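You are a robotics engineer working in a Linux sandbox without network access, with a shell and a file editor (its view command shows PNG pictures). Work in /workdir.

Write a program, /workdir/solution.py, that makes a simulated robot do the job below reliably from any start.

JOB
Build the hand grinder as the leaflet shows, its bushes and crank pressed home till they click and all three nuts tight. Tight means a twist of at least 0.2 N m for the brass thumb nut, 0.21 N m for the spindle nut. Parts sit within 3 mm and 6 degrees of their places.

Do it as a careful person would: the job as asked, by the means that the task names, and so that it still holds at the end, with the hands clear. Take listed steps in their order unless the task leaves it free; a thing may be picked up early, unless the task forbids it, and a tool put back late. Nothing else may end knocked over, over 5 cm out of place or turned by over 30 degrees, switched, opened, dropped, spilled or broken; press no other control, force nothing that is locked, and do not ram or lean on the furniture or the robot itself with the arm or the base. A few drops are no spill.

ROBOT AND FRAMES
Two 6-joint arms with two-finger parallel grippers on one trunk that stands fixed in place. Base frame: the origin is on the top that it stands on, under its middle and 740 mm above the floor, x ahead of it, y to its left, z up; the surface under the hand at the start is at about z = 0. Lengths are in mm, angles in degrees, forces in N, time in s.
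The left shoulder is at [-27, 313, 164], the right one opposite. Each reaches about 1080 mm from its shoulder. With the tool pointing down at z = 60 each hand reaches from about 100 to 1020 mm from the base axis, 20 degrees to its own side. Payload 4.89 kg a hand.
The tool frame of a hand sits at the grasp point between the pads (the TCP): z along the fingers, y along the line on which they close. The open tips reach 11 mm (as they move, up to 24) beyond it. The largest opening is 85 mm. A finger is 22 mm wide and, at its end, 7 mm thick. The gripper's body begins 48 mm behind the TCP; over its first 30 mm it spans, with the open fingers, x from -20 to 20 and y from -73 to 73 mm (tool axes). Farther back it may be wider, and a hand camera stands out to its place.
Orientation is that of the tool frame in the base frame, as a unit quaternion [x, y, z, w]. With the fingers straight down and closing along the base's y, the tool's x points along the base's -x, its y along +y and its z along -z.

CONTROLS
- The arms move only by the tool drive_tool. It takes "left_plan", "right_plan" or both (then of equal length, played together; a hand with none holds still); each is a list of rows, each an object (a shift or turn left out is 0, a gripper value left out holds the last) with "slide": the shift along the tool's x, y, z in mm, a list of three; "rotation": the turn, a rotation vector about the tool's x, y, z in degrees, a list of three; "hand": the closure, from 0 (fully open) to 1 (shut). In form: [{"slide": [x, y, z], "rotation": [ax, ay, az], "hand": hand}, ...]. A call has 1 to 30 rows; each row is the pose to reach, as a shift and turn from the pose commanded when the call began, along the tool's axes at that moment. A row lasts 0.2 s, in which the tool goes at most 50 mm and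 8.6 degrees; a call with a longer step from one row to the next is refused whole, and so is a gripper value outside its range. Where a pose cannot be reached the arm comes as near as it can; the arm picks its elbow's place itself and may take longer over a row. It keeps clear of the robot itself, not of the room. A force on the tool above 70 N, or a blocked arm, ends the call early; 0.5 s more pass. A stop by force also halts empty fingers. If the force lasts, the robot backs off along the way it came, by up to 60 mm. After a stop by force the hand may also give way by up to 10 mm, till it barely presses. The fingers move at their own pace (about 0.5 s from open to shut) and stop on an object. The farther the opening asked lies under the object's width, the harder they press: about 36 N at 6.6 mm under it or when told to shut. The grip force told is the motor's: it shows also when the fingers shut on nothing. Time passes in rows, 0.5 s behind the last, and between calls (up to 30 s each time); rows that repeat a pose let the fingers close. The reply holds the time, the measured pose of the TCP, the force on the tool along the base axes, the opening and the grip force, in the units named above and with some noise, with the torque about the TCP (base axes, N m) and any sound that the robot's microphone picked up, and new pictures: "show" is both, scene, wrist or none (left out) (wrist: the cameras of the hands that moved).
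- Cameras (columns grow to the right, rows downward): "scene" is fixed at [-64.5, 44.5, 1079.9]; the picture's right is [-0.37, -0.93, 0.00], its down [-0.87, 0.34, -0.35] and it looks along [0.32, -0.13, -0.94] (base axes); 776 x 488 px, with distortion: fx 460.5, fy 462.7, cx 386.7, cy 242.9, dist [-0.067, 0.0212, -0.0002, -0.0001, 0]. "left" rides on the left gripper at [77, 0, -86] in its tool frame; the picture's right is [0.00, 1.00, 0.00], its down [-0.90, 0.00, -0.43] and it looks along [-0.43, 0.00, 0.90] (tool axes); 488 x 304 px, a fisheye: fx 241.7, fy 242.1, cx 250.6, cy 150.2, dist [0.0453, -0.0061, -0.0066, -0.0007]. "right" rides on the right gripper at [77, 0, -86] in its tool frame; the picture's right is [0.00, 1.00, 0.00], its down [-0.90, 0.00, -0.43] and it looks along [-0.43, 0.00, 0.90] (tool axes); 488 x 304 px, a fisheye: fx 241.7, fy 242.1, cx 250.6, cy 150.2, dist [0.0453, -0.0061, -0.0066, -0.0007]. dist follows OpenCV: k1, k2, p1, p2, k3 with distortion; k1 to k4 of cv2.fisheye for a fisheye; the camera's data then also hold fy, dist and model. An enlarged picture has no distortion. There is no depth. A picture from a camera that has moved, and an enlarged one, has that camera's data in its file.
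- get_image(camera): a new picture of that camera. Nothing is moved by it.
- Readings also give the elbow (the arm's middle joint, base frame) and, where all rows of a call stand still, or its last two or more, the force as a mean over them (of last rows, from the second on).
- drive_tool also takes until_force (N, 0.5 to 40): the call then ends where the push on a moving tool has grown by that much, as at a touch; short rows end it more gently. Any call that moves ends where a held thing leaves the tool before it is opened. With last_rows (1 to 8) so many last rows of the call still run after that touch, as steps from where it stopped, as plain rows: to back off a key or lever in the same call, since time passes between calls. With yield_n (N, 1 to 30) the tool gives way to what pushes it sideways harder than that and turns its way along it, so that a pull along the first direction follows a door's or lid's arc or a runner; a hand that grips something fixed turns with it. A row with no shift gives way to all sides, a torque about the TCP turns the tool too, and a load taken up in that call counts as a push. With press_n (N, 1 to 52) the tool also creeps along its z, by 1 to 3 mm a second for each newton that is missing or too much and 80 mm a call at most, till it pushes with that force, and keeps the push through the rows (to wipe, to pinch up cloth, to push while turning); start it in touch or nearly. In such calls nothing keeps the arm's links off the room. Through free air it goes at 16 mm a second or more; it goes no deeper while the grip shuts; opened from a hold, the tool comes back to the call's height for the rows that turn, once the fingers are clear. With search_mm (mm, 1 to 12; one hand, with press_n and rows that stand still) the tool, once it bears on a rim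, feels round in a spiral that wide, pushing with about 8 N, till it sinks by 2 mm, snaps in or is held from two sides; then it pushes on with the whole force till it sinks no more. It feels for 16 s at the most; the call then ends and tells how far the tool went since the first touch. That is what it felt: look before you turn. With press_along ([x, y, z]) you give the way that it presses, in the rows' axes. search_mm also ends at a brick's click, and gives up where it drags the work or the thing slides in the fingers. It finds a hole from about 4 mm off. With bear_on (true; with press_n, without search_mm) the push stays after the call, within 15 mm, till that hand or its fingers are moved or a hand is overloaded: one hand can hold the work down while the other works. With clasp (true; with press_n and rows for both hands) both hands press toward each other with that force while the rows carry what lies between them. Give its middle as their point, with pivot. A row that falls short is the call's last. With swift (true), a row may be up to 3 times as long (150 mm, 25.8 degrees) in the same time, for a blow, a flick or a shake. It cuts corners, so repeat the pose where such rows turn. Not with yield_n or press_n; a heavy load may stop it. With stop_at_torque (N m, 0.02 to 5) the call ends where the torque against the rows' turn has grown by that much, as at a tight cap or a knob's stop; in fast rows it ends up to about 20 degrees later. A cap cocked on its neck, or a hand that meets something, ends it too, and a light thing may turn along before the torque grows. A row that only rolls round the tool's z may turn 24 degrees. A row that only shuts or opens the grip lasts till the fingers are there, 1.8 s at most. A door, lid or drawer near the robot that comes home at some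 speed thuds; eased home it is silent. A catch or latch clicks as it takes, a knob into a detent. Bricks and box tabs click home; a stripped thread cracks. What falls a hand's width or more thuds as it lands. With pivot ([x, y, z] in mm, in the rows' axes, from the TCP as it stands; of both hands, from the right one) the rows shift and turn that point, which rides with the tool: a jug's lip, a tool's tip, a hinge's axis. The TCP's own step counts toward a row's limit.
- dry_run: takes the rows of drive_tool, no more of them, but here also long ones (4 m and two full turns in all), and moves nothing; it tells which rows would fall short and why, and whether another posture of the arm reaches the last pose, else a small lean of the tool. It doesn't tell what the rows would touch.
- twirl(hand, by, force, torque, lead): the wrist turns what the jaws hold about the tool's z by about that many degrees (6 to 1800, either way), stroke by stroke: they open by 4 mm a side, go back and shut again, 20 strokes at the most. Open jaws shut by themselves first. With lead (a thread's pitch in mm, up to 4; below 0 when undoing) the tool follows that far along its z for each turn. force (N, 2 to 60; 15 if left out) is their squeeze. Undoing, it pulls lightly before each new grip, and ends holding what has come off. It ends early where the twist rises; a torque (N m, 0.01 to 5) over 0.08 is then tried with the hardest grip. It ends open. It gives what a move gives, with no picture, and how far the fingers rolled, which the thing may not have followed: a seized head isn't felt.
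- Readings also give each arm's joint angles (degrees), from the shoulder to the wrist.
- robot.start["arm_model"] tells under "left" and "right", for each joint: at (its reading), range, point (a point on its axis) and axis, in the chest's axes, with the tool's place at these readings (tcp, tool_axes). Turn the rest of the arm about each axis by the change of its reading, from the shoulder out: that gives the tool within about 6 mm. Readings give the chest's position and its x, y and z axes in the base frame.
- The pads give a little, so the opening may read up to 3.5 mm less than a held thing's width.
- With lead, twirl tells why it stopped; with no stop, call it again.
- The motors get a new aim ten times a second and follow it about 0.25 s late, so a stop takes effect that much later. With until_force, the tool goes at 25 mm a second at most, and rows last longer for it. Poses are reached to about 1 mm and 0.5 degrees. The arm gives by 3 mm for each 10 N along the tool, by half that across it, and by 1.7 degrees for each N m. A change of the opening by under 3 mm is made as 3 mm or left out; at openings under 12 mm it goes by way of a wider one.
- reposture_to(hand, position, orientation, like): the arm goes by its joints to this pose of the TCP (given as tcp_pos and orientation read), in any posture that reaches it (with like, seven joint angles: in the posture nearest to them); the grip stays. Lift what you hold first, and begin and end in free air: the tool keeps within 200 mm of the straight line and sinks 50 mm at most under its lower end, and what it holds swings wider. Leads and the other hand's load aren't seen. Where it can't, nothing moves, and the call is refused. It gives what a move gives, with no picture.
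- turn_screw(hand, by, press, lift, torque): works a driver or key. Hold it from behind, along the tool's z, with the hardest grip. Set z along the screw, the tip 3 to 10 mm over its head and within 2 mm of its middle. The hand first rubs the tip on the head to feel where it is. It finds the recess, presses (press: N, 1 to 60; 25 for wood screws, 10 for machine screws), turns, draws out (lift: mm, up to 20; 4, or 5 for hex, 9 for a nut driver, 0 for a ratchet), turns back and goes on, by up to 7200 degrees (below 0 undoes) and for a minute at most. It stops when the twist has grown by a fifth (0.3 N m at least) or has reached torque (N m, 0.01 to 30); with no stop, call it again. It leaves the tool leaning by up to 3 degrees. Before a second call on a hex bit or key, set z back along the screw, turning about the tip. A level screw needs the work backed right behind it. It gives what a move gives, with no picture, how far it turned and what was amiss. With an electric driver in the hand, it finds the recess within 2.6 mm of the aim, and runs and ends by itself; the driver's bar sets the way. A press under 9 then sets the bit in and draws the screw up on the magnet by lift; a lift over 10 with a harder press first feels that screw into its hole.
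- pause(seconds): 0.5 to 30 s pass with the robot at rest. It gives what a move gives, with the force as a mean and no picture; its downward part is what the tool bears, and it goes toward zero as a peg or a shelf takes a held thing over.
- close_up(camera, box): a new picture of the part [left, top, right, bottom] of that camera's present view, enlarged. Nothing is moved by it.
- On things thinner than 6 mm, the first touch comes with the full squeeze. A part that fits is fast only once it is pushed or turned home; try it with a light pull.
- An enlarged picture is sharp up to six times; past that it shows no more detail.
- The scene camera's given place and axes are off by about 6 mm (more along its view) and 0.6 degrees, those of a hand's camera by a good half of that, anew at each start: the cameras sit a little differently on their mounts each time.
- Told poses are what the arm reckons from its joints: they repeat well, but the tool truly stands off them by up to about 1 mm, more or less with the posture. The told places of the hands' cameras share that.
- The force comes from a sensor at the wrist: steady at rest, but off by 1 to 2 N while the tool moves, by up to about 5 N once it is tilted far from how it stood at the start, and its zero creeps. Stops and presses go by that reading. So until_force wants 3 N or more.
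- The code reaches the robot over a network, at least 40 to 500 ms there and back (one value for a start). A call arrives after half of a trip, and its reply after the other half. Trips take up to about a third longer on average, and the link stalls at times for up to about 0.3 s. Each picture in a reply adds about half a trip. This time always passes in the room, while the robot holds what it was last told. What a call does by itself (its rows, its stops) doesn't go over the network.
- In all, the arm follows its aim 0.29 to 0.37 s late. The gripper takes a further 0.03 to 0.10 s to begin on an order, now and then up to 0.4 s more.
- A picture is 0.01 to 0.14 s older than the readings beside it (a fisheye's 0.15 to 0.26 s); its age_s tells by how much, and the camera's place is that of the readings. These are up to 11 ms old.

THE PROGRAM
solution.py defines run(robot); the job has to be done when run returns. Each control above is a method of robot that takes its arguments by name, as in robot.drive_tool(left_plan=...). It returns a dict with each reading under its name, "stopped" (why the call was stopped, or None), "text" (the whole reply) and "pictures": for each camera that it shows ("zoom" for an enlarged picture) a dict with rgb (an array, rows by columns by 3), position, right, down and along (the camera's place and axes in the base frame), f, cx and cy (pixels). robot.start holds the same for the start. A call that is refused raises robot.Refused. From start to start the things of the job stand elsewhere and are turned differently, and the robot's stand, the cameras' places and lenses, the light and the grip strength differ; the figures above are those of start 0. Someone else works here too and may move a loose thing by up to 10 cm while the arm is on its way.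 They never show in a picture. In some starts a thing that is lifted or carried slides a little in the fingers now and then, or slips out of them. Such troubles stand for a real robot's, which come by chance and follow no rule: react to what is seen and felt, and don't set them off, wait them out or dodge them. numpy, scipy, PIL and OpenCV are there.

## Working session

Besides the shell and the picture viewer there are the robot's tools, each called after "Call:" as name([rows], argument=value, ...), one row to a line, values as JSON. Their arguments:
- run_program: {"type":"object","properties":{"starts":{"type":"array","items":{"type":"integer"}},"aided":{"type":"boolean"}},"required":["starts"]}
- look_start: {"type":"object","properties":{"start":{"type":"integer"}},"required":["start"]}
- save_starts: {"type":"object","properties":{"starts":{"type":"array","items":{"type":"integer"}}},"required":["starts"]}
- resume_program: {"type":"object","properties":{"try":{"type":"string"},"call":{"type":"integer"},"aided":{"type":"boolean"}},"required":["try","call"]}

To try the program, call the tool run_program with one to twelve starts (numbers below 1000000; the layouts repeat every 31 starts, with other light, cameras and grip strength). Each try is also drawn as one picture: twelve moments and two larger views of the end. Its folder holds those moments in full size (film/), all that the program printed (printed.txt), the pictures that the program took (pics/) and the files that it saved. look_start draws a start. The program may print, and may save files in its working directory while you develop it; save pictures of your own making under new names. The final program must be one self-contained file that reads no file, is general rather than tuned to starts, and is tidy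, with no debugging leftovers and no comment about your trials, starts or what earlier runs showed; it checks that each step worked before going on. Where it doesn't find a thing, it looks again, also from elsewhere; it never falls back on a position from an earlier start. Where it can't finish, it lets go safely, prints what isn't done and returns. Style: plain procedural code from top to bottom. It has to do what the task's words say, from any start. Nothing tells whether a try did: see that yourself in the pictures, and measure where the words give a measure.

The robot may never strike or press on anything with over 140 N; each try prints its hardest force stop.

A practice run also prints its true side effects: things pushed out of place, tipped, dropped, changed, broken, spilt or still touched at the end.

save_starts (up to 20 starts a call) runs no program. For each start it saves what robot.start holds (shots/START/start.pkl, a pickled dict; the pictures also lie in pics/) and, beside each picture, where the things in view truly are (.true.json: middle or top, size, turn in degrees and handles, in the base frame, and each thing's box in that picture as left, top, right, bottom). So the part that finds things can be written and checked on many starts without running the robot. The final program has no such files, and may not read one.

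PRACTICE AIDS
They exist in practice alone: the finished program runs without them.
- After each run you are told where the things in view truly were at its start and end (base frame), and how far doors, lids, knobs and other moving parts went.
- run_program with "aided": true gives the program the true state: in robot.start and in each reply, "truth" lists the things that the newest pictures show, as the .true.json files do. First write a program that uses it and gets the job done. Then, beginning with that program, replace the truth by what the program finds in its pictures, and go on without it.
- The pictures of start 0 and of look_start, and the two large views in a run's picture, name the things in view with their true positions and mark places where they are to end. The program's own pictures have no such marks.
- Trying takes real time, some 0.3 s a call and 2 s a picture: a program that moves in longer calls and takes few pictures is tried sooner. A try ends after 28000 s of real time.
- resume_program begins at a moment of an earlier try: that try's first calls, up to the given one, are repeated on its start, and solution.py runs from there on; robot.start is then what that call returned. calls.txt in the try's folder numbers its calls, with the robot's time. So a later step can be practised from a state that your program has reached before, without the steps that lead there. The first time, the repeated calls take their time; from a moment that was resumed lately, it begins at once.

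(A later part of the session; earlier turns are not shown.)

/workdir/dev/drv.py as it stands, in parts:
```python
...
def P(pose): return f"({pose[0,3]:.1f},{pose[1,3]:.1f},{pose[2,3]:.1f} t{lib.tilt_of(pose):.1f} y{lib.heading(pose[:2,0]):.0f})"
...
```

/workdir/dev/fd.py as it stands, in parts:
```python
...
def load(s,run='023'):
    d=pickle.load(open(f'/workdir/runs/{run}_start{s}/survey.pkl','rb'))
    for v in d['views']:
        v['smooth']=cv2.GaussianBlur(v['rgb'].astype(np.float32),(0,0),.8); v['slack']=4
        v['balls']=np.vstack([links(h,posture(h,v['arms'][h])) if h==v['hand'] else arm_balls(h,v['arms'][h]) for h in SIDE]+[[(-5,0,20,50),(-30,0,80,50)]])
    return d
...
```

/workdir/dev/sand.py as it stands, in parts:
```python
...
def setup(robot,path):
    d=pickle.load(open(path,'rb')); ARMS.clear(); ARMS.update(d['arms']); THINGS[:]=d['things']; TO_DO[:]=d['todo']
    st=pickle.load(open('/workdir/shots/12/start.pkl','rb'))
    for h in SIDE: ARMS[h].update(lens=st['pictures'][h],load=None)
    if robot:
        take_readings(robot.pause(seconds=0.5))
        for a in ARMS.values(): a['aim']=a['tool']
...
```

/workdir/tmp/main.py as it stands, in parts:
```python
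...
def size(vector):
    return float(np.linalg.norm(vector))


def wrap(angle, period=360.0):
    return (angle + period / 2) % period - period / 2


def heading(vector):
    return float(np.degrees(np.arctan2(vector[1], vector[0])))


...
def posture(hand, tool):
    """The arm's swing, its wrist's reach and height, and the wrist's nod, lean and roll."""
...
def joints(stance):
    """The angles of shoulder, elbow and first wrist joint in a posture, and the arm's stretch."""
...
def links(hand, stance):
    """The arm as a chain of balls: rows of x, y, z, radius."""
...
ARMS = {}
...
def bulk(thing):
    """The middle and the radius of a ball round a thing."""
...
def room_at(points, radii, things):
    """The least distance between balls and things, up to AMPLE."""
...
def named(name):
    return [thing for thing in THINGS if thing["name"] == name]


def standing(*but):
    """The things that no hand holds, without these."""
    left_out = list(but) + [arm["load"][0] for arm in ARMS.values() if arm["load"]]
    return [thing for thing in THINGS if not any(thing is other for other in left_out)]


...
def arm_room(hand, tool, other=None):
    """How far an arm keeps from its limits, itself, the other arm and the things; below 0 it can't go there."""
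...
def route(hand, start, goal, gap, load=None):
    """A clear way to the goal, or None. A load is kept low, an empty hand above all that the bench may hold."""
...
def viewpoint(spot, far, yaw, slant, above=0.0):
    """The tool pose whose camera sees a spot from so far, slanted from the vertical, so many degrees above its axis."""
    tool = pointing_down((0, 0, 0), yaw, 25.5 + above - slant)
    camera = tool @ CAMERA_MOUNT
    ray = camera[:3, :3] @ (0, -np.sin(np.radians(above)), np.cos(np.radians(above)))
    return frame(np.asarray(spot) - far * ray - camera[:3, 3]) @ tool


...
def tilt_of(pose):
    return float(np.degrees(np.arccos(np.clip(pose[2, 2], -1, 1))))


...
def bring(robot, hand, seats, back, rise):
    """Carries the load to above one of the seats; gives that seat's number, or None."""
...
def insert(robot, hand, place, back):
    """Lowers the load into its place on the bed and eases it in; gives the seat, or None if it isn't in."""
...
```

```bash
cd /workdir && grep -n "leant" runs/04*/log.txt runs/03[5-9]*/log.txt | cut -c1-420 | head; grep -n "^\[82[0-9]\|^\[81[5-9]\|^\[83[0-9]" runs/046_start64/log.txt | cut -c1-400; sed -n 820,832p runs/046_start64/calls.txt | cut -c1-300; cat runs/046_start64/printed.txt | cut -c1-600
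```

```text
runs/041_start13/log.txt:23:[173 335s]    drive_tool right {} p=[407.8, -57.7, 72.2] F=[-0.9, 0.1, -3.4] T=[0.0, 0.38, 0.14] gap=35.9 ['the right wrist leant on something, up to 78 N', 'stopped in row 13 (right hand): the arm was blocked (hand on something outside); the commanded pose is now the measured one'] 
runs/046_start64/log.txt:575:[826 2042s]    drive_tool right {} p=[436.2, -811.8, 132.3] F=[1.4, 0.7, 3.6] T=[0.37, 0.19, -0.17] gap=47.3 ['the right forearm leant on something, up to 78 N', 'stopped in row 17 (right hand): the arm was blocked (forearm on something outside); the commanded pose is now the measured one'] 
runs/038_start13/log.txt:6:[28 41s]   drive_tool right {} p=[515.4, -596.9, 370.8] F=[0.5, -0.9, -0.1] T=[0.07, 0.07, 0.02] gap=85.0 ['the right upper arm leant on something, up to 96 N', 'hardest press of base, trunk or arm so far: 95 N', 'stopped in row 4 (right hand): the arm was blocked (upper arm on something outside); the commanded pose is now the measured one'] 
runs/038_start13/log.txt:7:[30 43s]   drive_tool right {} p=[559.6, -555.3, 347.1] F=[-0.5, -0.3, 0.1] T=[-0.02, -0.03, 0.06] gap=85.0 ['the right upper arm leant on something, up to 63 N', 'hardest press of base, trunk or arm so far: 95 N']  !1 travels failed, first r(537.3,-653.6,372.2 t170.5 y-60)
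runs/038_start13/log.txt:8:[33 46s]   drive_tool right {} p=[558.5, -729.4, 362.5] F=[-0.6, -0.9, 0.1] T=[0.08, -0.07, 0.03] gap=85.0 ['the right upper arm leant on something, up to 66 N', 'hardest press of base, trunk or arm so far: 95 N', 'stopped in row 6 (right hand): the arm was blocked (upper arm on something outside); the commanded pose is now the measured one'] 
runs/038_start13/log.txt:58:[94 163s]    drive_tool left {} p=[428.8, -97.2, 56.2] F=[-3.2, 1.6, 0.4] T=[-0.14, -0.28, 0.38] gap=34.3 ['the left wrist leant on something, up to 11 N', 'hardest press of base, trunk or arm so far: 95 N'] 
runs/038_start13/log.txt:67:[96 173s]   drive_tool left {} p=[428.8, -97.2, 56.1] F=[-3.2, 1.7, 0.2] T=[-0.17, -0.25, 0.39] gap=34.3 ['the left wrist leant on something, up to 5 N', 'hardest press of base, trunk or arm so far: 95 N'] 
runs/038_start13/log.txt:205:[211 377s]    drive_tool left {} p=[428.9, -98.2, 55.8] F=[-3.3, 0.9, 1.0] T=[-0.04, -0.35, 0.33] gap=34.3 ['the left wrist leant on something, up to 5 N', 'hardest press of base, trunk or arm so far: 95 N'] 
runs/038_start13/log.txt:234:[234 420s]    drive_tool left {} p=[431.1, -97.1, 56.0] F=[-3.2, 1.2, 0.8] T=[-0.1, -0.32, 0.34] gap=34.3 ['the left wrist leant on something, up to 5 N', 'hardest press of base, trunk or arm so far: 95 N'] 
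runs/038_start13/log.txt:243:[236 431s]   drive_tool left {} p=[431.1, -97.0, 55.7] F=[-3.6, 1.3, 0.8] T=[-0.11, -0.34, 0.37] gap=34.3 ['the left wrist leant on something, up to 5 N', 'hardest press of base, trunk or arm so far: 95 N'] 
565:[817 2027s]   sink(right (277.4,-612.5,111.2 t179.6 y-177) 8) -> -1.56   
566:[817 2027s]  insert -> (46.0,-44.0,14.6 t0.0 y0)   
567:[820 2030s]    measure(1views bed(320.5,-564.3,0.0 t0.0 y-87)s0.81 0 [6]) -> 0.79 (320.4,-564.0,-0.3 t0.0 y-87)  
568:[820 2030s]    measure(1views tool rest(278.7,-612.1,15.3 t0.0 y-87)s0.75 0 [6]) -> 0.85 (278.5,-612.1,14.8 t0.3 y-87)  
569:[820 2030s]    measure(1views tool rest(278.7,-612.1,22.9 t0.0 y-87)s0.75 0 [6]) -> 0.46 (278.6,-612.2,23.1 t0.5 y-87)  
570:[820 2030s]    measure(1views tool rest(278.7,-612.1,25.3 t0.0 y-87)s0.75 0 [6]) -> 0.45 (278.6,-612.2,23.9 t0.3 y-87)  
571:[821 2030s]   height_over(right tool rest(279.7,-612.3,13.1 t0.1 y-87)s0.75 (46.0,-44.0,14.6 t0.0 y0)) -> 0.49 true[279.0, -612.0, 57.0] tilt0 yaw-87.0 z[15.0, 99.0]  
572:[821 2030s] mount -> None  cpu13 
573:[821 2030s] mount(crank [-46 0 98]) 
574:[821 2030s]  inspect(crank(436.7,-918.1,22.0 t0.0 y-88)s0.70) 
575:[826 2042s]    drive_tool right {} p=[436.2, -811.8, 132.3] F=[1.4, 0.7, 3.6] T=[0.37, 0.19, -0.17] gap=47.3 ['the right forearm leant on something, up to 78 N', 'stopped in row 17 (right hand): the arm was blocked (forearm on something outside); the commanded pose is now the measured one'] 
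576:[830 2052s]    measure(2views crank(437.1,-918.1,22.0 t0.0 y-90)s0.70 2 [6]) -> 0.65 (437.2,-917.6,22.0 t0.0 y-90)   !1 travels failed, first r(438.2,-805.1,114.6 t125.5 y-90)
577:[830 2052s]    measure(2views crank(446.9,-916.1,33.3 t91.2 y-76)s0.70 0 [6]) -> 0.29 (446.8,-916.1,33.4 t91.2 y-76)  
578:[830 2052s]    measure(2views crank(448.9,-914.7,28.3 t86.3 y-78)s0.70 0 [6]) -> 0.24 (448.6,-914.7,28.5 t86.4 y-78)  
579:[830 2052s]    measure(2views crank(437.7,-918.1,22.0 t0.0 y-90)s0.70 2 [6]) -> 0.65 (437.2,-917.6,22.0 t0.0 y-90)  
580:[830 2052s]    measure(2views crank(442.9,-912.4,0.0 t0.0 y-82)s0.70 2 [6]) -> 0.23 (441.7,-914.0,0.0 t0.0 y-81)  
581:[830 2052s]    measure(2views crank(437.3,-918.1,22.0 t0.0 y-88)s0.70 2 [6]) -> 0.65 (437.1,-917.6,22.0 t0.0 y-90)  
582:[830 2052s]   confirm(2views crank(436.7,-918.1,22.0 t0.0 y-88)s0.70) -> True crank(437.1,-917.6,22.0 t0.0 y-90)s0.72   
583:[830 2052s]  inspect -> crank(437.1,-917.6,22.0 t0.0 y-90)s0.72   
584:[830 2052s]  plan_move(crank(437.1,-917.6,22.0 t0.0 y-90)s0.72 [(318.2,-518.1,97.7 t0.0 y93)] 27 []) -> plan[right c58 w22 b40 pitch0 tool(437.1,-917.6,52.3 t180.0 y90)]  cpu8 
585:[834 2067s]   measure(1views crank(437.1,-917.6,22.0 t0.0 y-90)s0.72 3 [6]) -> 0.73 (436.9,-917.5,22.0 t0.0 y-90)  
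586:[837 2073s]  take(crank(437.1,-917.6,22.0 t0.0 y-90)s0.72 plan[right c58 w22 b40 pitch0 tool(437.1,-917.6,52.3 t180.0 y90)]) -> True gap 22.1  
587:[838 2075s]  insert(right [-46 0 98] 40) 
820 2030.5 s close_up
821 2031.4 s get_image
822 2032.2 s dry_run
823 2035.5 s drive_tool
824 2035.8 s close_up
825 2036.6 s dry_run
826 2041.9 s drive_tool
827 2042.4 s dry_run
828 2047.9 s drive_tool
829 2051.6 s drive_tool
830 2051.9 s close_up
831 2062.9 s drive_tool
832 2063.3 s dry_run
DROP bush(146.6,-616.7,42.3 t0.9 y21)s0.91
forced DROP pinion(229.6,-596.7,23.1 t0.2 y-5)s0.70
forced DROP drive gear(457.0,-435.1,25.5 t41.3 y-146)s0.63
forced DROP flange(329.5,-637.3,167.0 t0.1 y13)s0.85
forced DROP tool rest(276.8,-687.4,31.4 t0.2 y-93)s0.85
todo 0 robot 2117s real 2468s cpu 272s pics 178
```

```bash
cd /workdir && export OMP_NUM_THREADS=1 && cat dev/lib.py | head -30 && cat > tmp/t40.py <<'EOF'
import sys; sys.path.insert(0,'/workdir/dev')
from sand import *
import pickle
setup(None,'/workdir/runs/046_start64/c821.pkl')
d=pickle.load(open('/workdir/runs/046_start64/i830.pkl','rb'))
for v in d['views']: print(v['hand'],P(v['tool']),np.round(posture(v['hand'],v['tool'])))
start=d['views'][0]['tool']
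ARMS['right']['aim']=start
part=named('crank')[0]
mid=bulk(part)[0]
best=None
for far in np.arange(150,330,2.):
  for yaw in range(0,360,30):
    for slant in (-30,-15,15,30,45):
        t=viewpoint(mid,far,yaw,slant,14)
        e=abs(tilt_of(t)-125.5)+abs(wrap(heading(t[:2,0])+90))+size(t[:3,3]-(438.2,-805.1,114.6))/10
        if best is None or e<best[0]: best=(e,t,far,yaw,slant)
print(best[0],best[2:],P(best[1]))
goal=best[1].copy(); goal[:3,3]=(438.2,-805.1,114.6)
poses=route('right',start,goal,47.3)
for k,p in enumerate(poses):
    st=posture('right',p); b=links('right',st)
    rs=[room_at(x[None,:3],x[3:],standing()) for x in b]
    print(k,P(p),np.round(st),np.round(joints(st)),round(arm_room('right',p),1),int(np.argmin(rs[4:]))+4,np.round(b[np.argmin(rs[4:])+4]),round(min(rs[4:]),1))
EOF
python tmp/t40.py
```

```text
import glob,sys,pickle,time,os
_src=''.join(open(f).read() for f in sorted(glob.glob('/workdir/src/*.py')))
open('/workdir/tmp/main.py','w').write(_src)
exec(compile(_src,'/workdir/tmp/main.py','exec'))
np.set_printoptions(suppress=True,linewidth=200,precision=3)
def mkview(p,pose,tool=None,gap=85):
    rgb=p['rgb']
    log=cv2.GaussianBlur(rgb.astype(np.float32),(0,0),0.8)
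    return {'rgb':rgb,'smooth':log,'pose':pose,'f':p['f'],'centre':np.array([p['cx'],p['cy']]),'faint':0.035,'blockers':[(hand_shape(gap),tool)] if tool is not None else [],'tool':tool}
def T_of(t,R):
    T=np.eye(4);T[:3,:3]=R;T[:3,3]=t;return T
def draw(view,items,scale=2,crop=None,gamma=0.7):
    im=cv2.resize((255*(view['rgb'][:,:,::-1]/255.)**gamma).astype(np.uint8),None,fx=scale,fy=scale,interpolation=cv2.INTER_CUBIC)
    allp=[]
    for shape,pose,others in items:
        pts,tan=edges(view,shape,pose,others)
        if not len(pts): continue
        px,n=pixels_and_normals(view,apply(pose,pts),tan@pose[:3,:3].T)
        off,tr=nearest_edges(view,px,n,1.2); allp.append(px)
        for q,t in zip(px,tr):
            c=((q+.5)*scale-.5)
            cv2.circle(im,(int(c[0]*16),int(c[1]*16)),12,(0,255,255) if t>.4 else (255,0,255),-1,cv2.LINE_AA,4)
    if crop and allp:
        a=np.vstack(allp); c=((a.min(0)+a.max(0))/2*scale).astype(int); w=int((a.max(0)-a.min(0)).max()*scale/2)+20
        im=cv2.copyMakeBorder(im,w,w,w,w,0)[c[1]:c[1]+2*w,c[0]:c[0]+2*w]; im=cv2.resize(im,(crop,crop),interpolation=cv2.INTER_AREA)
    return im
def tile(ims,cols,name='/workdir/tmp/a.png'):
    H=max(i.shape[0] for i in ims);W=max(i.shape[1] for i in ims)
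    ims=[cv2.copyMakeBorder(i,0,H-i.shape[0],0,W-i.shape[1],0) for i in ims]
    while len(ims)%cols: ims.append(ims[0]*0)
right (464.2,-944.8,165.1 t174.7 y-180) [-66. 634. 406.  -2.   5. -66.]
right (367.7,-1066.8,114.0 t125.4 y60) [-85. 833. 254.  49.  28.  22.]
0.5946701752798121 (np.float64(236.0), 90, -15) (437.4,-801.5,110.0 t125.5 y-90)
0 (465.0,-937.3,166.6 t174.6 y-174) [-65. 620. 408.  -5.   2. -71.] [ 22.  91. 119. 571.] 27.0 4 [  60. -420.  164.   60.] 30.0
1 (465.7,-929.8,160.6 t172.6 y-167) [-63. 606. 401.  -7.  -0. -76.] [ 21.  95. 123. 554.] 27.0 4 [  60. -420.  164.   60.] 30.0
2 (466.2,-922.4,161.9 t169.7 y-161) [-62. 592. 400. -10.  -2. -81.] [ 20.  97. 127. 540.] 27.0 4 [  60. -420.  164.   60.] 30.0
3 (466.6,-914.9,163.5 t166.5 y-156) [-61. 578. 399. -13.  -5. -86.] [ 19. 100. 132. 525.] 27.0 4 [  60. -420.  164.   60.] 30.0
4 (466.6,-907.3,164.8 t163.1 y-150) [-59. 563. 396. -15.  -7. -91.] [ 18. 103. 136. 510.] 27.0 4 [  60. -420.  164.   60.] 30.0
5 (466.4,-899.4,165.8 t159.5 y-145) [-58. 548. 392. -18. -10. -97.] [ 17. 106. 140. 494.] 27.0 4 [  60. -420.  164.   60.] 30.0
6 (465.8,-891.2,166.5 t155.9 y-139) [ -57.  533.  387.  -21.  -13. -102.] [ 16. 109. 145. 478.] 27.0 4 [  60. -420.  164.   60.] 30.0
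7 (464.9,-882.6,166.9 t152.2 y-134) [ -55.  517.  381.  -24.  -15. -108.] [ 15. 111. 150. 461.] 27.0 4 [  60. -420.  164.   60.] 30.0
8 (463.4,-873.8,166.8 t148.5 y-129) [ -54.  502.  373.  -26.  -18. -113.] [ 15. 114. 155. 444.] 27.0 4 [  60. -420.  164.   60.] 30.0
9 (461.4,-864.3,166.3 t144.8 y-124) [ -53.  486.  364.  -29.  -21. -119.] [ 14. 117. 161. 427.] 27.0 4 [  60. -420.  164.   60.] 30.0
10 (458.8,-854.2,165.3 t141.1 y-119) [ -51.  470.  354.  -32.  -23. -125.] [ 14. 120. 167. 409.] 27.0 4 [  60. -420.  164.   60.] 30.0
11 (455.3,-843.4,163.8 t137.2 y-113) [ -50.  454.  342.  -35.  -26. -131.] [ 15. 123. 173. 391.] 27.0 4 [  60. -420.  164.   60.] 30.0
12 (450.8,-831.6,153.5 t133.4 y-106) [ -48.  436.  320.  -38.  -29. -137.] [ 17. 126. 181. 370.] 27.0 4 [  60. -420.  164.   60.] 30.0
13 (445.2,-818.9,141.0 t129.5 y-99) [ -47.  419.  295.  -41.  -32. -143.] [ 20. 129. 190. 350.] 27.0 4 [  60. -420.  164.   60.] 30.0
14 (438.2,-805.1,127.0 t125.5 y-90) [ -45.  401.  267.  -45.  -35. -150.] [ 23. 132. 200. 331.] 21.7 35 [ 334. -612.  197.   42.] 24.7
15 (438.2,-805.1,114.6 t125.5 y-90) [ -45.  401.  255.  -45.  -35. -150.] [ 25. 133. 203. 330.] 9.5 35 [ 334. -612.  185.   42.] 12.5
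```

```bash
cd /workdir && ls runs/046_start64/film runs/046_start64/pics | head -40; ls runs/046_start64/pics | tail -30; cat runs/046_start64/pics/$(ls runs/046_start64/pics | grep json | tail -1) | head -c 1500
```

```text
runs/046_start64/film:
00_0s.png
01_53s.png
02_97s.png
03_181s.png
04_290s.png
05_450s.png
06_621s.png
07_814s.png
08_1065s.png
09_1381s.png
10_1765s.png
11_2117s.png

runs/046_start64/pics:
000_left.json
000_left.png
000_right.json
000_right.png
000_scene.json
000_scene.png
001_zoom.json
001_zoom.png
002_zoom.json
002_zoom.png
006_zoom.json
006_zoom.png
010_zoom.json
010_zoom.png
013_zoom.json
013_zoom.png
017_zoom.json
017_zoom.png
024_zoom.json
024_zoom.png
029_zoom.json
029_zoom.png
033_zoom.json
033_zoom.png
041_zoom.json
865_zoom.json
865_zoom.png
870_zoom.json
870_zoom.png
877_zoom.json
877_zoom.png
878_zoom.json
878_zoom.png
879_right.json
879_right.png
885_zoom.json
885_zoom.png
886_right.json
886_right.png
889_zoom.json
889_zoom.png
895_zoom.json
895_zoom.png
900_zoom.json
900_zoom.png
908_zoom.json
908_zoom.png
909_zoom.json
909_zoom.png
910_right.json
910_right.png
916_zoom.json
916_zoom.png
917_right.json
917_right.png
{"position": [320.8, -594.9, 266.3], "right": [-0.9993, -0.0384, 0.0043], "down": [-0.0331, 0.9058, 0.4223], "along": [-0.0201, 0.4218, -0.9065], "f": 241.7, "cx": 250.6, "cy": 150.2, "fy": 242.1, "dist": [0.0453, -0.0061, -0.0066, -0.0007], "model": "fisheye", "age_s": 0.215}
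```

View /workdir/runs/046_start64/film.png

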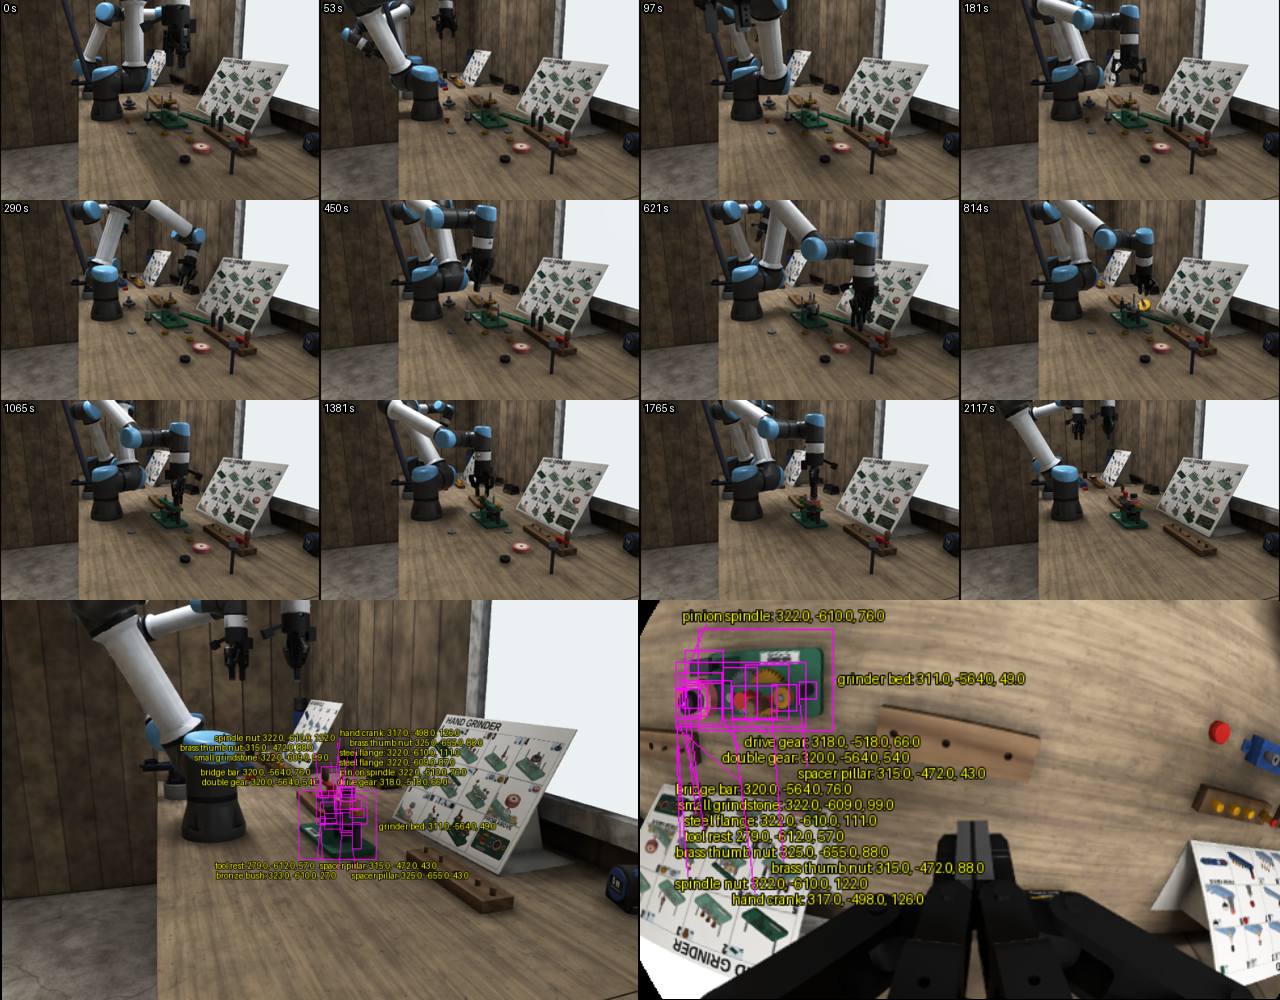

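```bash
cd /workdir && grep -n "DRY" runs/04[2-6]*/log.txt | cut -c1-260 | awk -F: '{print $1}' | uniq -c; grep -n "DRY" runs/04[2-6]*/log.txt | cut -c1-260 | head -40; n=$(grep -n "mount(crank" runs/046_start62/log.txt | cut -d: -f1); sed -n "$n,\$p" runs/046_start62/log.txt | grep -v "measure(" | cut -c1-330 | head -60
```

```text
      5 runs/042_start1/log.txt
      1 runs/042_start11/log.txt
      1 runs/042_start13/log.txt
      1 runs/042_start18/log.txt
      1 runs/042_start2/log.txt
      4 runs/042_start6/log.txt
      1 runs/043_start0/log.txt
      1 runs/043_start14/log.txt
      5 runs/043_start8/log.txt
      4 runs/046_start62/log.txt
      5 runs/046_start63/log.txt
      1 runs/046_start64/log.txt
      1 runs/046_start65/log.txt
     10 runs/046_start67/log.txt
      1 runs/046_start68/log.txt
      1 runs/046_start70/log.txt
      2 runs/046_start75/log.txt
runs/042_start1/log.txt:261:[442 954s]    DRY  row 13, 14, 15, 16, 17, 18, 19, 20, 21, 22, 23, 24, 25, 26, 27, 28 (row 13: the arm would meet the robot's body; short by 
runs/042_start1/log.txt:262:[443 954s]    DRY  row 13, 14, 15, 16, 17, 18, 19, 20, 21, 22, 23, 24, 25, 26, 27, 28 (row 13: the arm would meet the robot's body; short by  !1 travels failed, first r(77.6,-147.7,137.5 t179.9 y-127)
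runs/042_start1/log.txt:263:[444 954s]    DRY  row 13, 14, 15, 16, 17, 18, 19, 20, 21, 22, 23, 24, 25, 26, 27, 28 (row 13: the arm would meet the robot's body; short by  !1 travels failed, first r(77.5,-147.5,137.5 t179.9 y-112)
runs/042_start1/log.txt:264:[445 954s]    DRY  row 13, 14, 15, 16, 17, 18, 19, 20, 21, 22, 23, 24, 25, 26, 27 (row 13: the arm would meet the robot's body; short by 11.  !1 travels failed, first r(77.6,-147.9,137.5 t179.9 y-142)
runs/042_start1/log.txt:265:[446 954s]    DRY  row 13 (row 13: the arm would meet the robot's body; short by 4.0 mm and 1.0 degrees; another posture of the arm reaches   !1 travels failed, first r(77.3,-147.2,137.5 t179.9 y-97)
runs/042_start11/log.txt:6:[18 27s]   DRY row 4, 5, 6, 7, 8, 9, 10 (row 4: the arm would meet the robot's body; short by 11.0 mm and 3.0 degrees; another posture of 
runs/042_start13/log.txt:112:[300 614s]    DRY row 17 (row 17: the arm would meet the other arm; short by 24.0 mm and 3.0 degrees; another posture of the arm reaches the 
runs/042_start18/log.txt:14:[95 156s]    DRY row 13, 14 (row 13: the arm would meet the robot's body; short by 6.0 mm and 1.0 degrees; no clear posture reaches the las 
runs/042_start2/log.txt:8:[30 44s]   DRY  row 18, 19, 20, 21, 22, 23, 24 (row 18: the arm would meet the other arm; short by 28.0 mm and 1.0 degrees; another postu  !1 travels failed, first l(55.8,-49.8,233.8 t125.5 y60)
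runs/042_start6/log.txt:6:[16 22s]   DRY  row 4, 5, 6, 7, 8, 9, 10 (row 4: the arm would meet the robot's body; short by 11.0 mm and 3.0 degrees; another posture o 
runs/042_start6/log.txt:62:[186 363s]    DRY row 17, 18 (row 17: the arm would meet the robot's body; short by 43.0 mm and 2.0 degrees; no clear posture reaches the la 
runs/042_start6/log.txt:162:[364 685s]    DRY row 8, 9, 10, 11 (row 8: the arm would meet the robot's body; short by 23.0 mm and 4.0 degrees; another posture of the arm 
runs/042_start6/log.txt:263:[492 937s]    DRY  row 7 (row 7: the arm would meet the other arm; short by 40.0 mm and 10.0 degrees; another posture of the arm reaches the  !12 travels failed, first l(349.2,-82.6,88.7 t125.5 y60)
runs/043_start0/log.txt:525:[777 1970s]    DRY  row 7, 8, 9, 10, 11, 12 (row 7: the arm would meet the robot's body; short by 26.0 mm and 14.0 degrees; another posture o 
runs/043_start14/log.txt:8:[39 66s]   DRY row 24 (row 24: the arm would meet the robot's body; short by 68.0 mm and 58.0 degrees; another posture of the arm reaches 
runs/043_start8/log.txt:81:[203 350s]    DRY row 14, 15 (row 14: the arm would meet the robot's body; short by 12.0 mm and 1.0 degrees; no clear posture reaches the la 
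runs/043_start8/log.txt:303:[508 1040s]    DRY  row 10, 11 (row 10: the arm would meet the robot's body; short by 20.0 mm and 2.0 degrees; another posture of the arm rea 
runs/043_start8/log.txt:582:[899 2087s]    DRY row 11 (row 11: the arm would meet the robot's body; short by 4.0 mm and 2.0 degrees; another posture of the arm reaches t 
runs/043_start8/log.txt:583:[900 2087s]    DRY row 11 (row 11: the arm would meet the robot's body; short by 7.0 mm and 3.0 degrees; another posture of the arm reaches t  !1 travels failed, first l(-168.8,229.3,175.3 t125.5 y-0)
runs/043_start8/log.txt:615:[997 2279s]    DRY  row 13, 14, 15, 16 (row 13: the arm would meet the robot's body; short by 14.0 mm and 2.0 degrees; another posture of the  !12 travels failed, first l(212.5,149.6,368.0 t180.0 y145)
runs/046_start62/log.txt:501:[843 1933s]    DRY  row 2, 3, 4, 5, 6, 7, 8 (row 2: the arm would meet the robot's body; short by 7.0 mm and 0.0 degrees; another posture of  
runs/046_start62/log.txt:502:[844 1933s]    DRY  row 2, 3, 4, 5, 6, 7, 8, 9, 10, 11, 12, 13, 14, 15, 16, 17, 18 (row 2: the arm would meet the robot's body; short by 25.0  !1 travels failed, first r(226.1,-77.7,170.2 t155.0 y179)
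runs/046_start62/log.txt:503:[845 1933s]    DRY  row 1, 2, 3, 4, 5, 6, 7, 8, 9, 10, 11, 12, 13, 14, 15, 16, 17, 18, 19 (row 1: the arm would meet the robot's body; short   !1 travels failed, first r(226.0,-78.1,170.2 t155.0 y164)
runs/046_start62/log.txt:682:[1139 2628s]    DRY  row 7, 8, 9, 10, 11, 12 (row 7: the arm would meet the robot's body; short by 27.0 mm and 14.0 degrees; another posture o 
runs/046_start63/log.txt:147:[327 582s]    DRY  row 20 (row 20: the arm would meet the robot's body; short by 12.0 mm and 0.0 degrees; no clear posture reaches the last  
runs/046_start63/log.txt:395:[618 1310s]    DRY  row 14, 15, 16, 17, 18, 19, 20, 21, 22, 23, 24, 25, 26, 27, 28, 29 (row 14: the arm would meet the robot's body; short by 
runs/046_start63/log.txt:396:[619 1310s]    DRY  row 7, 8, 9, 10, 11, 12, 13, 14, 15 (row 7: the arm would meet the robot's body; short by 11.0 mm and 3.0 degrees; anothe  !1 travels failed, first r(77.5,-149.0,138.1 t179.9 y-130)
runs/046_start63/log.txt:397:[620 1310s]    DRY  row 14, 15, 16, 17, 18, 19, 20, 21, 22, 23, 24, 25, 26, 27, 28 (row 14: the arm would meet the robot's body; short by 11.  !1 travels failed, first r(77.6,-149.0,138.1 t179.9 y-115)
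runs/046_start63/log.txt:398:[621 1310s]    DRY  row 14, 15, 16, 17, 18, 19, 20, 21, 22, 23, 24, 25, 26, 27, 28, 29 (row 14: the arm would meet the robot's body; short by  !1 travels failed, first r(77.7,-149.0,138.1 t179.9 y-100)
runs/046_start64/log.txt:16:[87 155s]    DRY  row 12, 13 (row 12: the arm would meet the robot's body; short by 10.0 mm and 5.0 degrees; no clear posture reaches the l 
runs/046_start65/log.txt:433:[713 1671s]     DRY  row 16 (row 16: the arm would meet the robot's body; short by 12.0 mm and 6.0 degrees; no clear posture reaches the last  
runs/046_start67/log.txt:231:[415 901s]    DRY  row 3, 4, 5, 6, 7, 8, 9, 20, 21, 22, 23, 24 (row 3: the arm would meet the robot's body; short by 18.0 mm and 8.0 degrees 
runs/046_start67/log.txt:643:[1012 2555s]    DRY row 2, 3, 4, 5, 6, 7, 8, 9, 10, 11, 12, 13 (row 2: the arm would meet the robot's body; short by 17.0 mm and 5.0 degrees;  
runs/046_start67/log.txt:664:[1035 2615s]    DRY row 2, 3, 4, 5, 6, 7, 8, 9, 10, 11, 12, 13 (row 2: the arm would meet the robot's body; short by 18.0 mm and 5.0 degrees;  
runs/046_start67/log.txt:685:[1058 2675s]    DRY row 2, 3, 4, 5, 6, 7, 8, 9, 10, 11, 12, 13 (row 2: the arm would meet the robot's body; short by 19.0 mm and 6.0 degrees;  
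runs/046_start67/log.txt:706:[1081 2735s]    DRY row 2, 3, 4, 5, 6, 7, 8, 9, 10, 11, 12, 13 (row 2: the arm would meet the robot's body; short by 17.0 mm and 5.0 degrees;  
runs/046_start67/log.txt:727:[1104 2796s]    DRY row 2, 3, 4, 5, 6, 7, 8, 9, 10, 11, 12, 13 (row 2: the arm would meet the robot's body; short by 18.0 mm and 5.0 degrees;  
runs/046_start67/log.txt:748:[1127 2856s]    DRY row 2, 3, 4, 5, 6, 7, 8, 9, 10, 11, 12, 13 (row 2: the arm would meet the robot's body; short by 15.0 mm and 4.0 degrees;  
runs/046_start67/log.txt:769:[1150 2916s]    DRY row 2, 3, 4, 5, 6, 7, 8, 9, 10, 11, 12, 13 (row 2: the arm would meet the robot's body; short by 17.0 mm and 5.0 degrees;  
runs/046_start67/log.txt:790:[1173 2978s]    DRY row 2, 3, 4, 5, 6, 7, 8, 9, 10, 11, 12, 13 (row 2: the arm would meet the robot's body; short by 18.0 mm and 5.0 degrees;  
[1123 2591s] mount(crank [-46 0 98]) 
[1123 2591s]  inspect(crank(352.3,-380.5,24.0 t0.0 y-93)s0.71) 
[1129 2599s]   confirm(2views crank(352.3,-380.5,24.0 t0.0 y-93)s0.71) -> True crank(352.8,-381.5,22.0 t0.0 y-95)s0.74   
[1129 2599s]  inspect -> crank(352.8,-381.5,22.0 t0.0 y-95)s0.74   
[1129 2599s]  plan_move(crank(352.8,-381.5,22.0 t0.0 y-95)s0.74 [(152.1,-20.9,97.8 t0.0 y142)] 27 []) -> plan[right c53 w18 b40 pitch0 tool(349.3,-421.4,80.5 t180.0 y85)]  cpu11 
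[1137 2626s]  take(crank(352.8,-381.5,22.0 t0.0 y-95)s0.74 plan[right c53 w18 b40 pitch0 tool(349.3,-421.4,80.5 t180.0 y85)]) -> True gap 18.8  
[1138 2628s]  insert(right [-46 0 98] 40) 
[1139 2628s]    DRY  row 7, 8, 9, 10, 11, 12 (row 7: the arm would meet the robot's body; short by 27.0 mm and 14.0 degrees; another posture o 
[1139 2628s]   bring(right [(152.1,-20.9,97.8 t0.0 y142)] 40 27) -> None  cpu8  !1 travels failed, first r(120.7,4.2,183.6 t179.7 y-38)
[1139 2628s]  insert -> None  cpu8 
[1139 2628s]  set_down(right 40 [48]) 
[1143 2643s]   refit_load(right) -> True moved [-0.2  0.   0.1] turned [ 0.  -0.1  0.1] gap 18.8 (343.9,-93.1,29.4 t0.3 y30)   
[1146 2649s]    drive_tool right {'until_force': 4} p=[379.3, -72.5, 58.3] F=[0.7, 1.1, -0.3] T=[-0.15, 0.04, -0.02] gap=18.8 ["stopped in row 6 (right hand): the force on the tool changed by as much as was asked; the commanded pose now lies on the row's line, as far along as the tool got"] 
[1146 2649s]   sink(right (378.9,-73.3,58.9 t179.7 y-150) 4) -> -0.56   
[1148 2652s]  set_down -> True   
[1148 2652s]  inspect(crank(344.4,-92.7,-0.5 t0.2 y30)s0.74) 
[1156 2662s]   confirm(2views crank(344.4,-92.7,-0.5 t0.2 y30)s0.74) -> False crank(344.7,-94.8,15.6 t142.0 y33)s0.70  cpu4 
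[1156 2662s]   take_stock(2views [361, -83, 27] 57.49) -> [crank(348.3,-89.8,0.0 t0.0 y28)s0.68]   
[1156 2662s]   confirm(2views crank(348.3,-89.8,0.0 t0.0 y28)s0.68) -> False crank(350.3,-89.7,0.0 t0.0 y31)s0.68  cpu4 
[1156 2662s]  inspect -> None  cpu9 
[1156 2662s]  restock([188, -50, 0] 900 [crank]) 
[1247 2824s]   watch(594pts 380) -> 24views  cpu15 
[1247 2824s]   take_stock(24views [188, -50, 0] 920 [crank]) -> [crank(349.7,-100.2,10.9 t90.0 y13)s0.71]   
[1247 2824s]  restock -> [crank(349.7,-100.2,10.9 t90.0 y13)s0.71]  cpu17 
[1247 2824s]  inspect(crank(349.7,-100.2,10.9 t90.0 y13)s0.71) 
[1257 2842s]   confirm(2views crank(349.7,-100.2,10.9 t90.0 y13)s0.71) -> False crank(349.7,-90.8,-0.0 t0.0 y33)s0.64  cpu4 
[1257 2842s]   take_stock(2views [362, -69, 10] 57.49) -> [crank(345.3,-92.8,4.3 t23.0 y30)s0.71]   
[1257 2842s]   confirm(2views crank(345.3,-92.8,4.3 t23.0 y30)s0.71) -> True crank(344.9,-92.8,4.5 t21.4 y30)s0.73   
[1257 2842s]  inspect -> crank(344.9,-92.8,4.5 t21.4 y30)s0.73  cpu8 
[1257 2842s]  plan_move(crank(344.9,-92.8,4.5 t21.4 y30)s0.73 [(152.1,-20.9,97.8 t0.0 y142)] 27 [[right (349.3,-421.4,80.5 t180.0 y85)]]) -> plan[left c58 w22 b40 pitch12 tool(355.9,-86.3,33.9 t170.6 y30)]  cpu3 
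[1266 2869s]  take(crank(344.9,-92.8,4.5 t21.4 y30)s0.73 plan[left c58 w22 b40 pitch12 tool(355.9,-86.3,33.9 t170.6 y30)]) -> True gap 22.0  
[1267 2871s]  insert(left [-46 0 98] 40) 
[1272 2881s]   refit_load(left) -> True moved [-0.  -0.4  0.2] turned [ 0.3 -0.1  1. ] gap 22.0 (152.0,-21.4,125.0 t0.5 y141)   
[1275 2887s]    drive_tool left {'until_force': 8} p=[151.8, -20.8, 132.6] F=[0.2, 0.6, -0.1] T=[-0.09, 0.09, 0.0] gap=22.0 ["stopped in row 6 (left hand): the force on the tool changed by as much as was asked; the commanded pose now lies on the row's line, as far along as the tool got"] 
[1275 2887s]   sink(left (151.7,-20.6,131.0 t167.8 y143) 8) -> 1.56   
[1275 2887s]  insert -> (-46.0,0.0,98.0 t0.0 y180)  cpu6 
[1279 2890s]   height_over(left crank(152.7,-20.9,99.9 t0.2 y142)s0.73 (-46.0,0.0,98.0 t0.0 y180)) -> 0.46   
[1279 2890s]  press_home(crank(152.1,-20.8,98.6 t0.3 y142)s0.73 (-46.0,0.0,98.0 t0.0 y180)) 
[1286 2902s]   drive_tool left {'press_n': 35} p=[153.7, -22.0, 143.7] F=[1.3, 4.0, 35.7] T=[0.19, 0.2, -0.02] gap=0.0 ['heard: snap'] 
[1287 2904s]  press_home -> True   
[1287 2904s] mount -> None  cpu70 
```

```bash
cd /workdir && grep -c "seek_bed" runs/04[0-6]*/log.txt runs/03[5-9]*/log.txt | grep -v ":0"; grep -c "bring(" runs/04[0-6]*/log.txt | grep -v ":0"; echo drops; grep -c "DROP" runs/04[1-3]*/log.txt | tr '\n' ' '; echo; grep -h "take(.*False" runs/04[1-3]*/log.txt | cut -c1-200; cat dev/lg.py
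```

```text
runs/038_start5/log.txt:4
runs/042_start1/log.txt:1
runs/043_start0/log.txt:1
runs/046_start62/log.txt:1
runs/046_start70/log.txt:2
drops
runs/041_start11/log.txt:1 runs/041_start13/log.txt:0 runs/041_start17/log.txt:1 runs/041_start5/log.txt:0 runs/042_start1/log.txt:0 runs/042_start11/log.txt:0 runs/042_start13/log.txt:0 runs/042_start18/log.txt:0 runs/042_start2/log.txt:0 runs/042_start3/log.txt:1 runs/042_start4/log.txt:3 runs/042_start6/log.txt:0 runs/043_start0/log.txt:0 runs/043_start10/log.txt:0 runs/043_start12/log.txt:0 runs/043_start14/log.txt:0 runs/043_start15/log.txt:0 runs/043_start16/log.txt:0 runs/043_start8/log.txt:3 runs/043_start9/log.txt:2 
[102 225s]  take(drive gear(133.3,536.1,-0.0 t0.0 y-0)s0.71 plan[right c184 w14 b40 pitch62 tool(147.0,528.4,72.2 t118.0 y151)]) -> False gap 26.0   !1 travels failed, first r(177.8,511.2,91.0 t118.0 
[108 245s]  take(drive gear(133.4,536.4,-0.0 t0.0 y-0)s0.72 plan[right c209 w14 b40 pitch62 tool(147.3,528.9,72.2 t118.0 y-28)]) -> False gap 26.0   !1 travels failed, first r(178.3,512.1,91.0 t118.0 
[91 173s]  take(bush(135.4,-542.2,-0.0 t0.0 y-0)s0.92 plan[right c114 w22.6 b32 pitch25 tool(137.1,-544.9,41.4 t155.0 y123)]) -> False gap 34.8  
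[173 281s]  take(bush(317.0,161.3,-0.1 t0.0 y-0)s0.70 plan[left c70 w22.6 b32 pitch0 tool(317.0,161.3,38.9 t180.0 y163)]) -> False gap 34.7  
[491 937s]  take(bridge(428.6,70.0,-0.1 t0.0 y-91)s0.85 plan[left c51 w32 b32 pitch0 tool(428.6,70.0,24.7 t180.0 y89)]) -> False gap 44.4   !1 travels failed, first l(428.6,70.0,56.7 t180.0 y89)
[173 326s]  take(bush(215.3,286.2,-0.1 t0.0 y-0)s0.84 plan[right c79 w22.6 b32 pitch0 tool(215.3,286.2,38.9 t180.0 y-112)]) -> False gap 34.8  
[730 1885s]  take(tool rest(600.0,419.9,9.1 t80.6 y90)s0.58 plan[left c154 w24 b48 pitch62 tool(580.4,507.0,39.6 t161.3 y101)]) -> False gap 36.5  
[183 308s]  take(bush(230.7,412.0,-0.1 t0.0 y0)s0.91 plan[left c107 w22.6 b32 pitch25 tool(233.8,412.6,41.3 t155.0 y-169)]) -> False gap 34.8  
[588 1491s]  take(flange(251.6,-370.7,-0.1 t0.0 y-0)s0.89 plan[right c116 w34 b32 pitch25 tool(253.8,-372.5,26.9 t155.0 y141)]) -> False gap 45.9  
"""One line per step, and the unusual lines of a log."""
import sys,re
for r in sys.argv[1:]:
    print('==',r); cur=''
    for l in open(f'/workdir/runs/{r}/log.txt'):
        l=l.rstrip(); m=re.match(r'\[(\d+) (\d+)s\]\s*(.*)',l)
        if not m: print(l[:160]); continue
        n,t,b=m.groups(); f=re.search(r'!(\d+) travels',b); ex=f'!{f[1]} ' if f else ''
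        if b.startswith('mount('):
            if cur: print(cur)
            cur=f"#{n} {t}s {b[6:b.index('[')]}: "
        elif b.startswith('measure'): cur+=re.search(r'-> 0?(\S+)',b)[1]+' '
        elif b.startswith('confirm'):
            x=re.search(r'-> (\w+) ([a-z ]+)\((\S+) t(\S+) y\S+\)s(\S+)',b); cur+=f"C{x[1][0]}{x[5][1:]}"+(f"/t{x[4]}" if float(x[4])>1 else '')+' '
            if x[1]=='False': cur+=f"<{x[2]} {x[3]} #{n}> "
        elif b.startswith(('plan_move','plan_relay')):
            x=re.search(r'-> plan\[(\w)\w+ (c\d+) w(\S+) b\d+ pitch(\d+)',b); cur+=(f"{x[1].upper()}{x[2]}"+(f"p{x[4]}" if x[4]!='0' else '') if x else 'NOPLAN')+('(relay) ' if 'relay' in b[:12] else ' ')
        elif b.startswith('take('): cur+='' if '-> True' in b else f'TAKEFAIL#{n} '
        elif b.startswith('refit_load'):
            x=re.search(r'-> (\w+) moved \[(.*?)\] turned \[(.*?)\]',b); mv=max(abs(float(v)) for v in x[2].split()); tn=max(abs(float(v)) for v in x[3].split())
            cur+=f"{'rf' if x[1]=='True' else 'REFITFAIL'}{mv:.0f}/{tn:.0f} "
        elif b.startswith('look_from_side'): cur+='SIDE ' if '1views' in b else 'NOSIDE '
        elif b.startswith('sink'): cur+='s'+re.search(r'-> (\S+)',b)[1][:-1]+' '
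        elif b.startswith('height_over'): cur+='h'+re.search(r'-> (\S+)',b)[1]+' '
        elif b.startswith('drive_tool'):
            if 'heard' in b: cur+=re.search(r"heard: ([^']*)",b)[1]+' '
            elif 'leant' in b: cur+=f'LEANT#{n} '
            elif 'stop_at_torque' in b or 'stroke' in b: cur+='W'+re.search(r'T=\[.*?, .*?, (.*?)\]',b)[1]+' '
            elif 'press_n' in b: cur+='w '
            elif 'stopped' in b and 'until_force' not in b: cur+=f"STOP#{n}({b[b.rindex('['):][:90]}) "
        elif b.startswith('twirl_down'): pass
        elif b.startswith('twirl'): cur+='T'+('!' if 'torque asked' in b else '')+(' CRACK' if 'crack' in b else '')+' '
        elif b.startswith(('DROP','REFUSED','recover ->','seek_bed(','set_down(','restock(','bring(','survey ->','shift_bed(','clear_shoulders(','look_at_feet ->')) or 'RAISED' in b or b.startswith(('insert -> None','press_home -> False','tighten -> False','hold_stone(','wrench(','sits(')):
            cur+=f"[#{n} {'survey' if b.startswith('survey') else b[:10]+b[b.index('->'):][:8] if b.startswith(('hold_stone','wrench')) else b[:110]}] "
        elif b.startswith('calibrate') and 'False' in b: cur+='CALFAIL '
        elif b.startswith('DRY'): cur+='dry '
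        cur+=ex
    print(cur)
```

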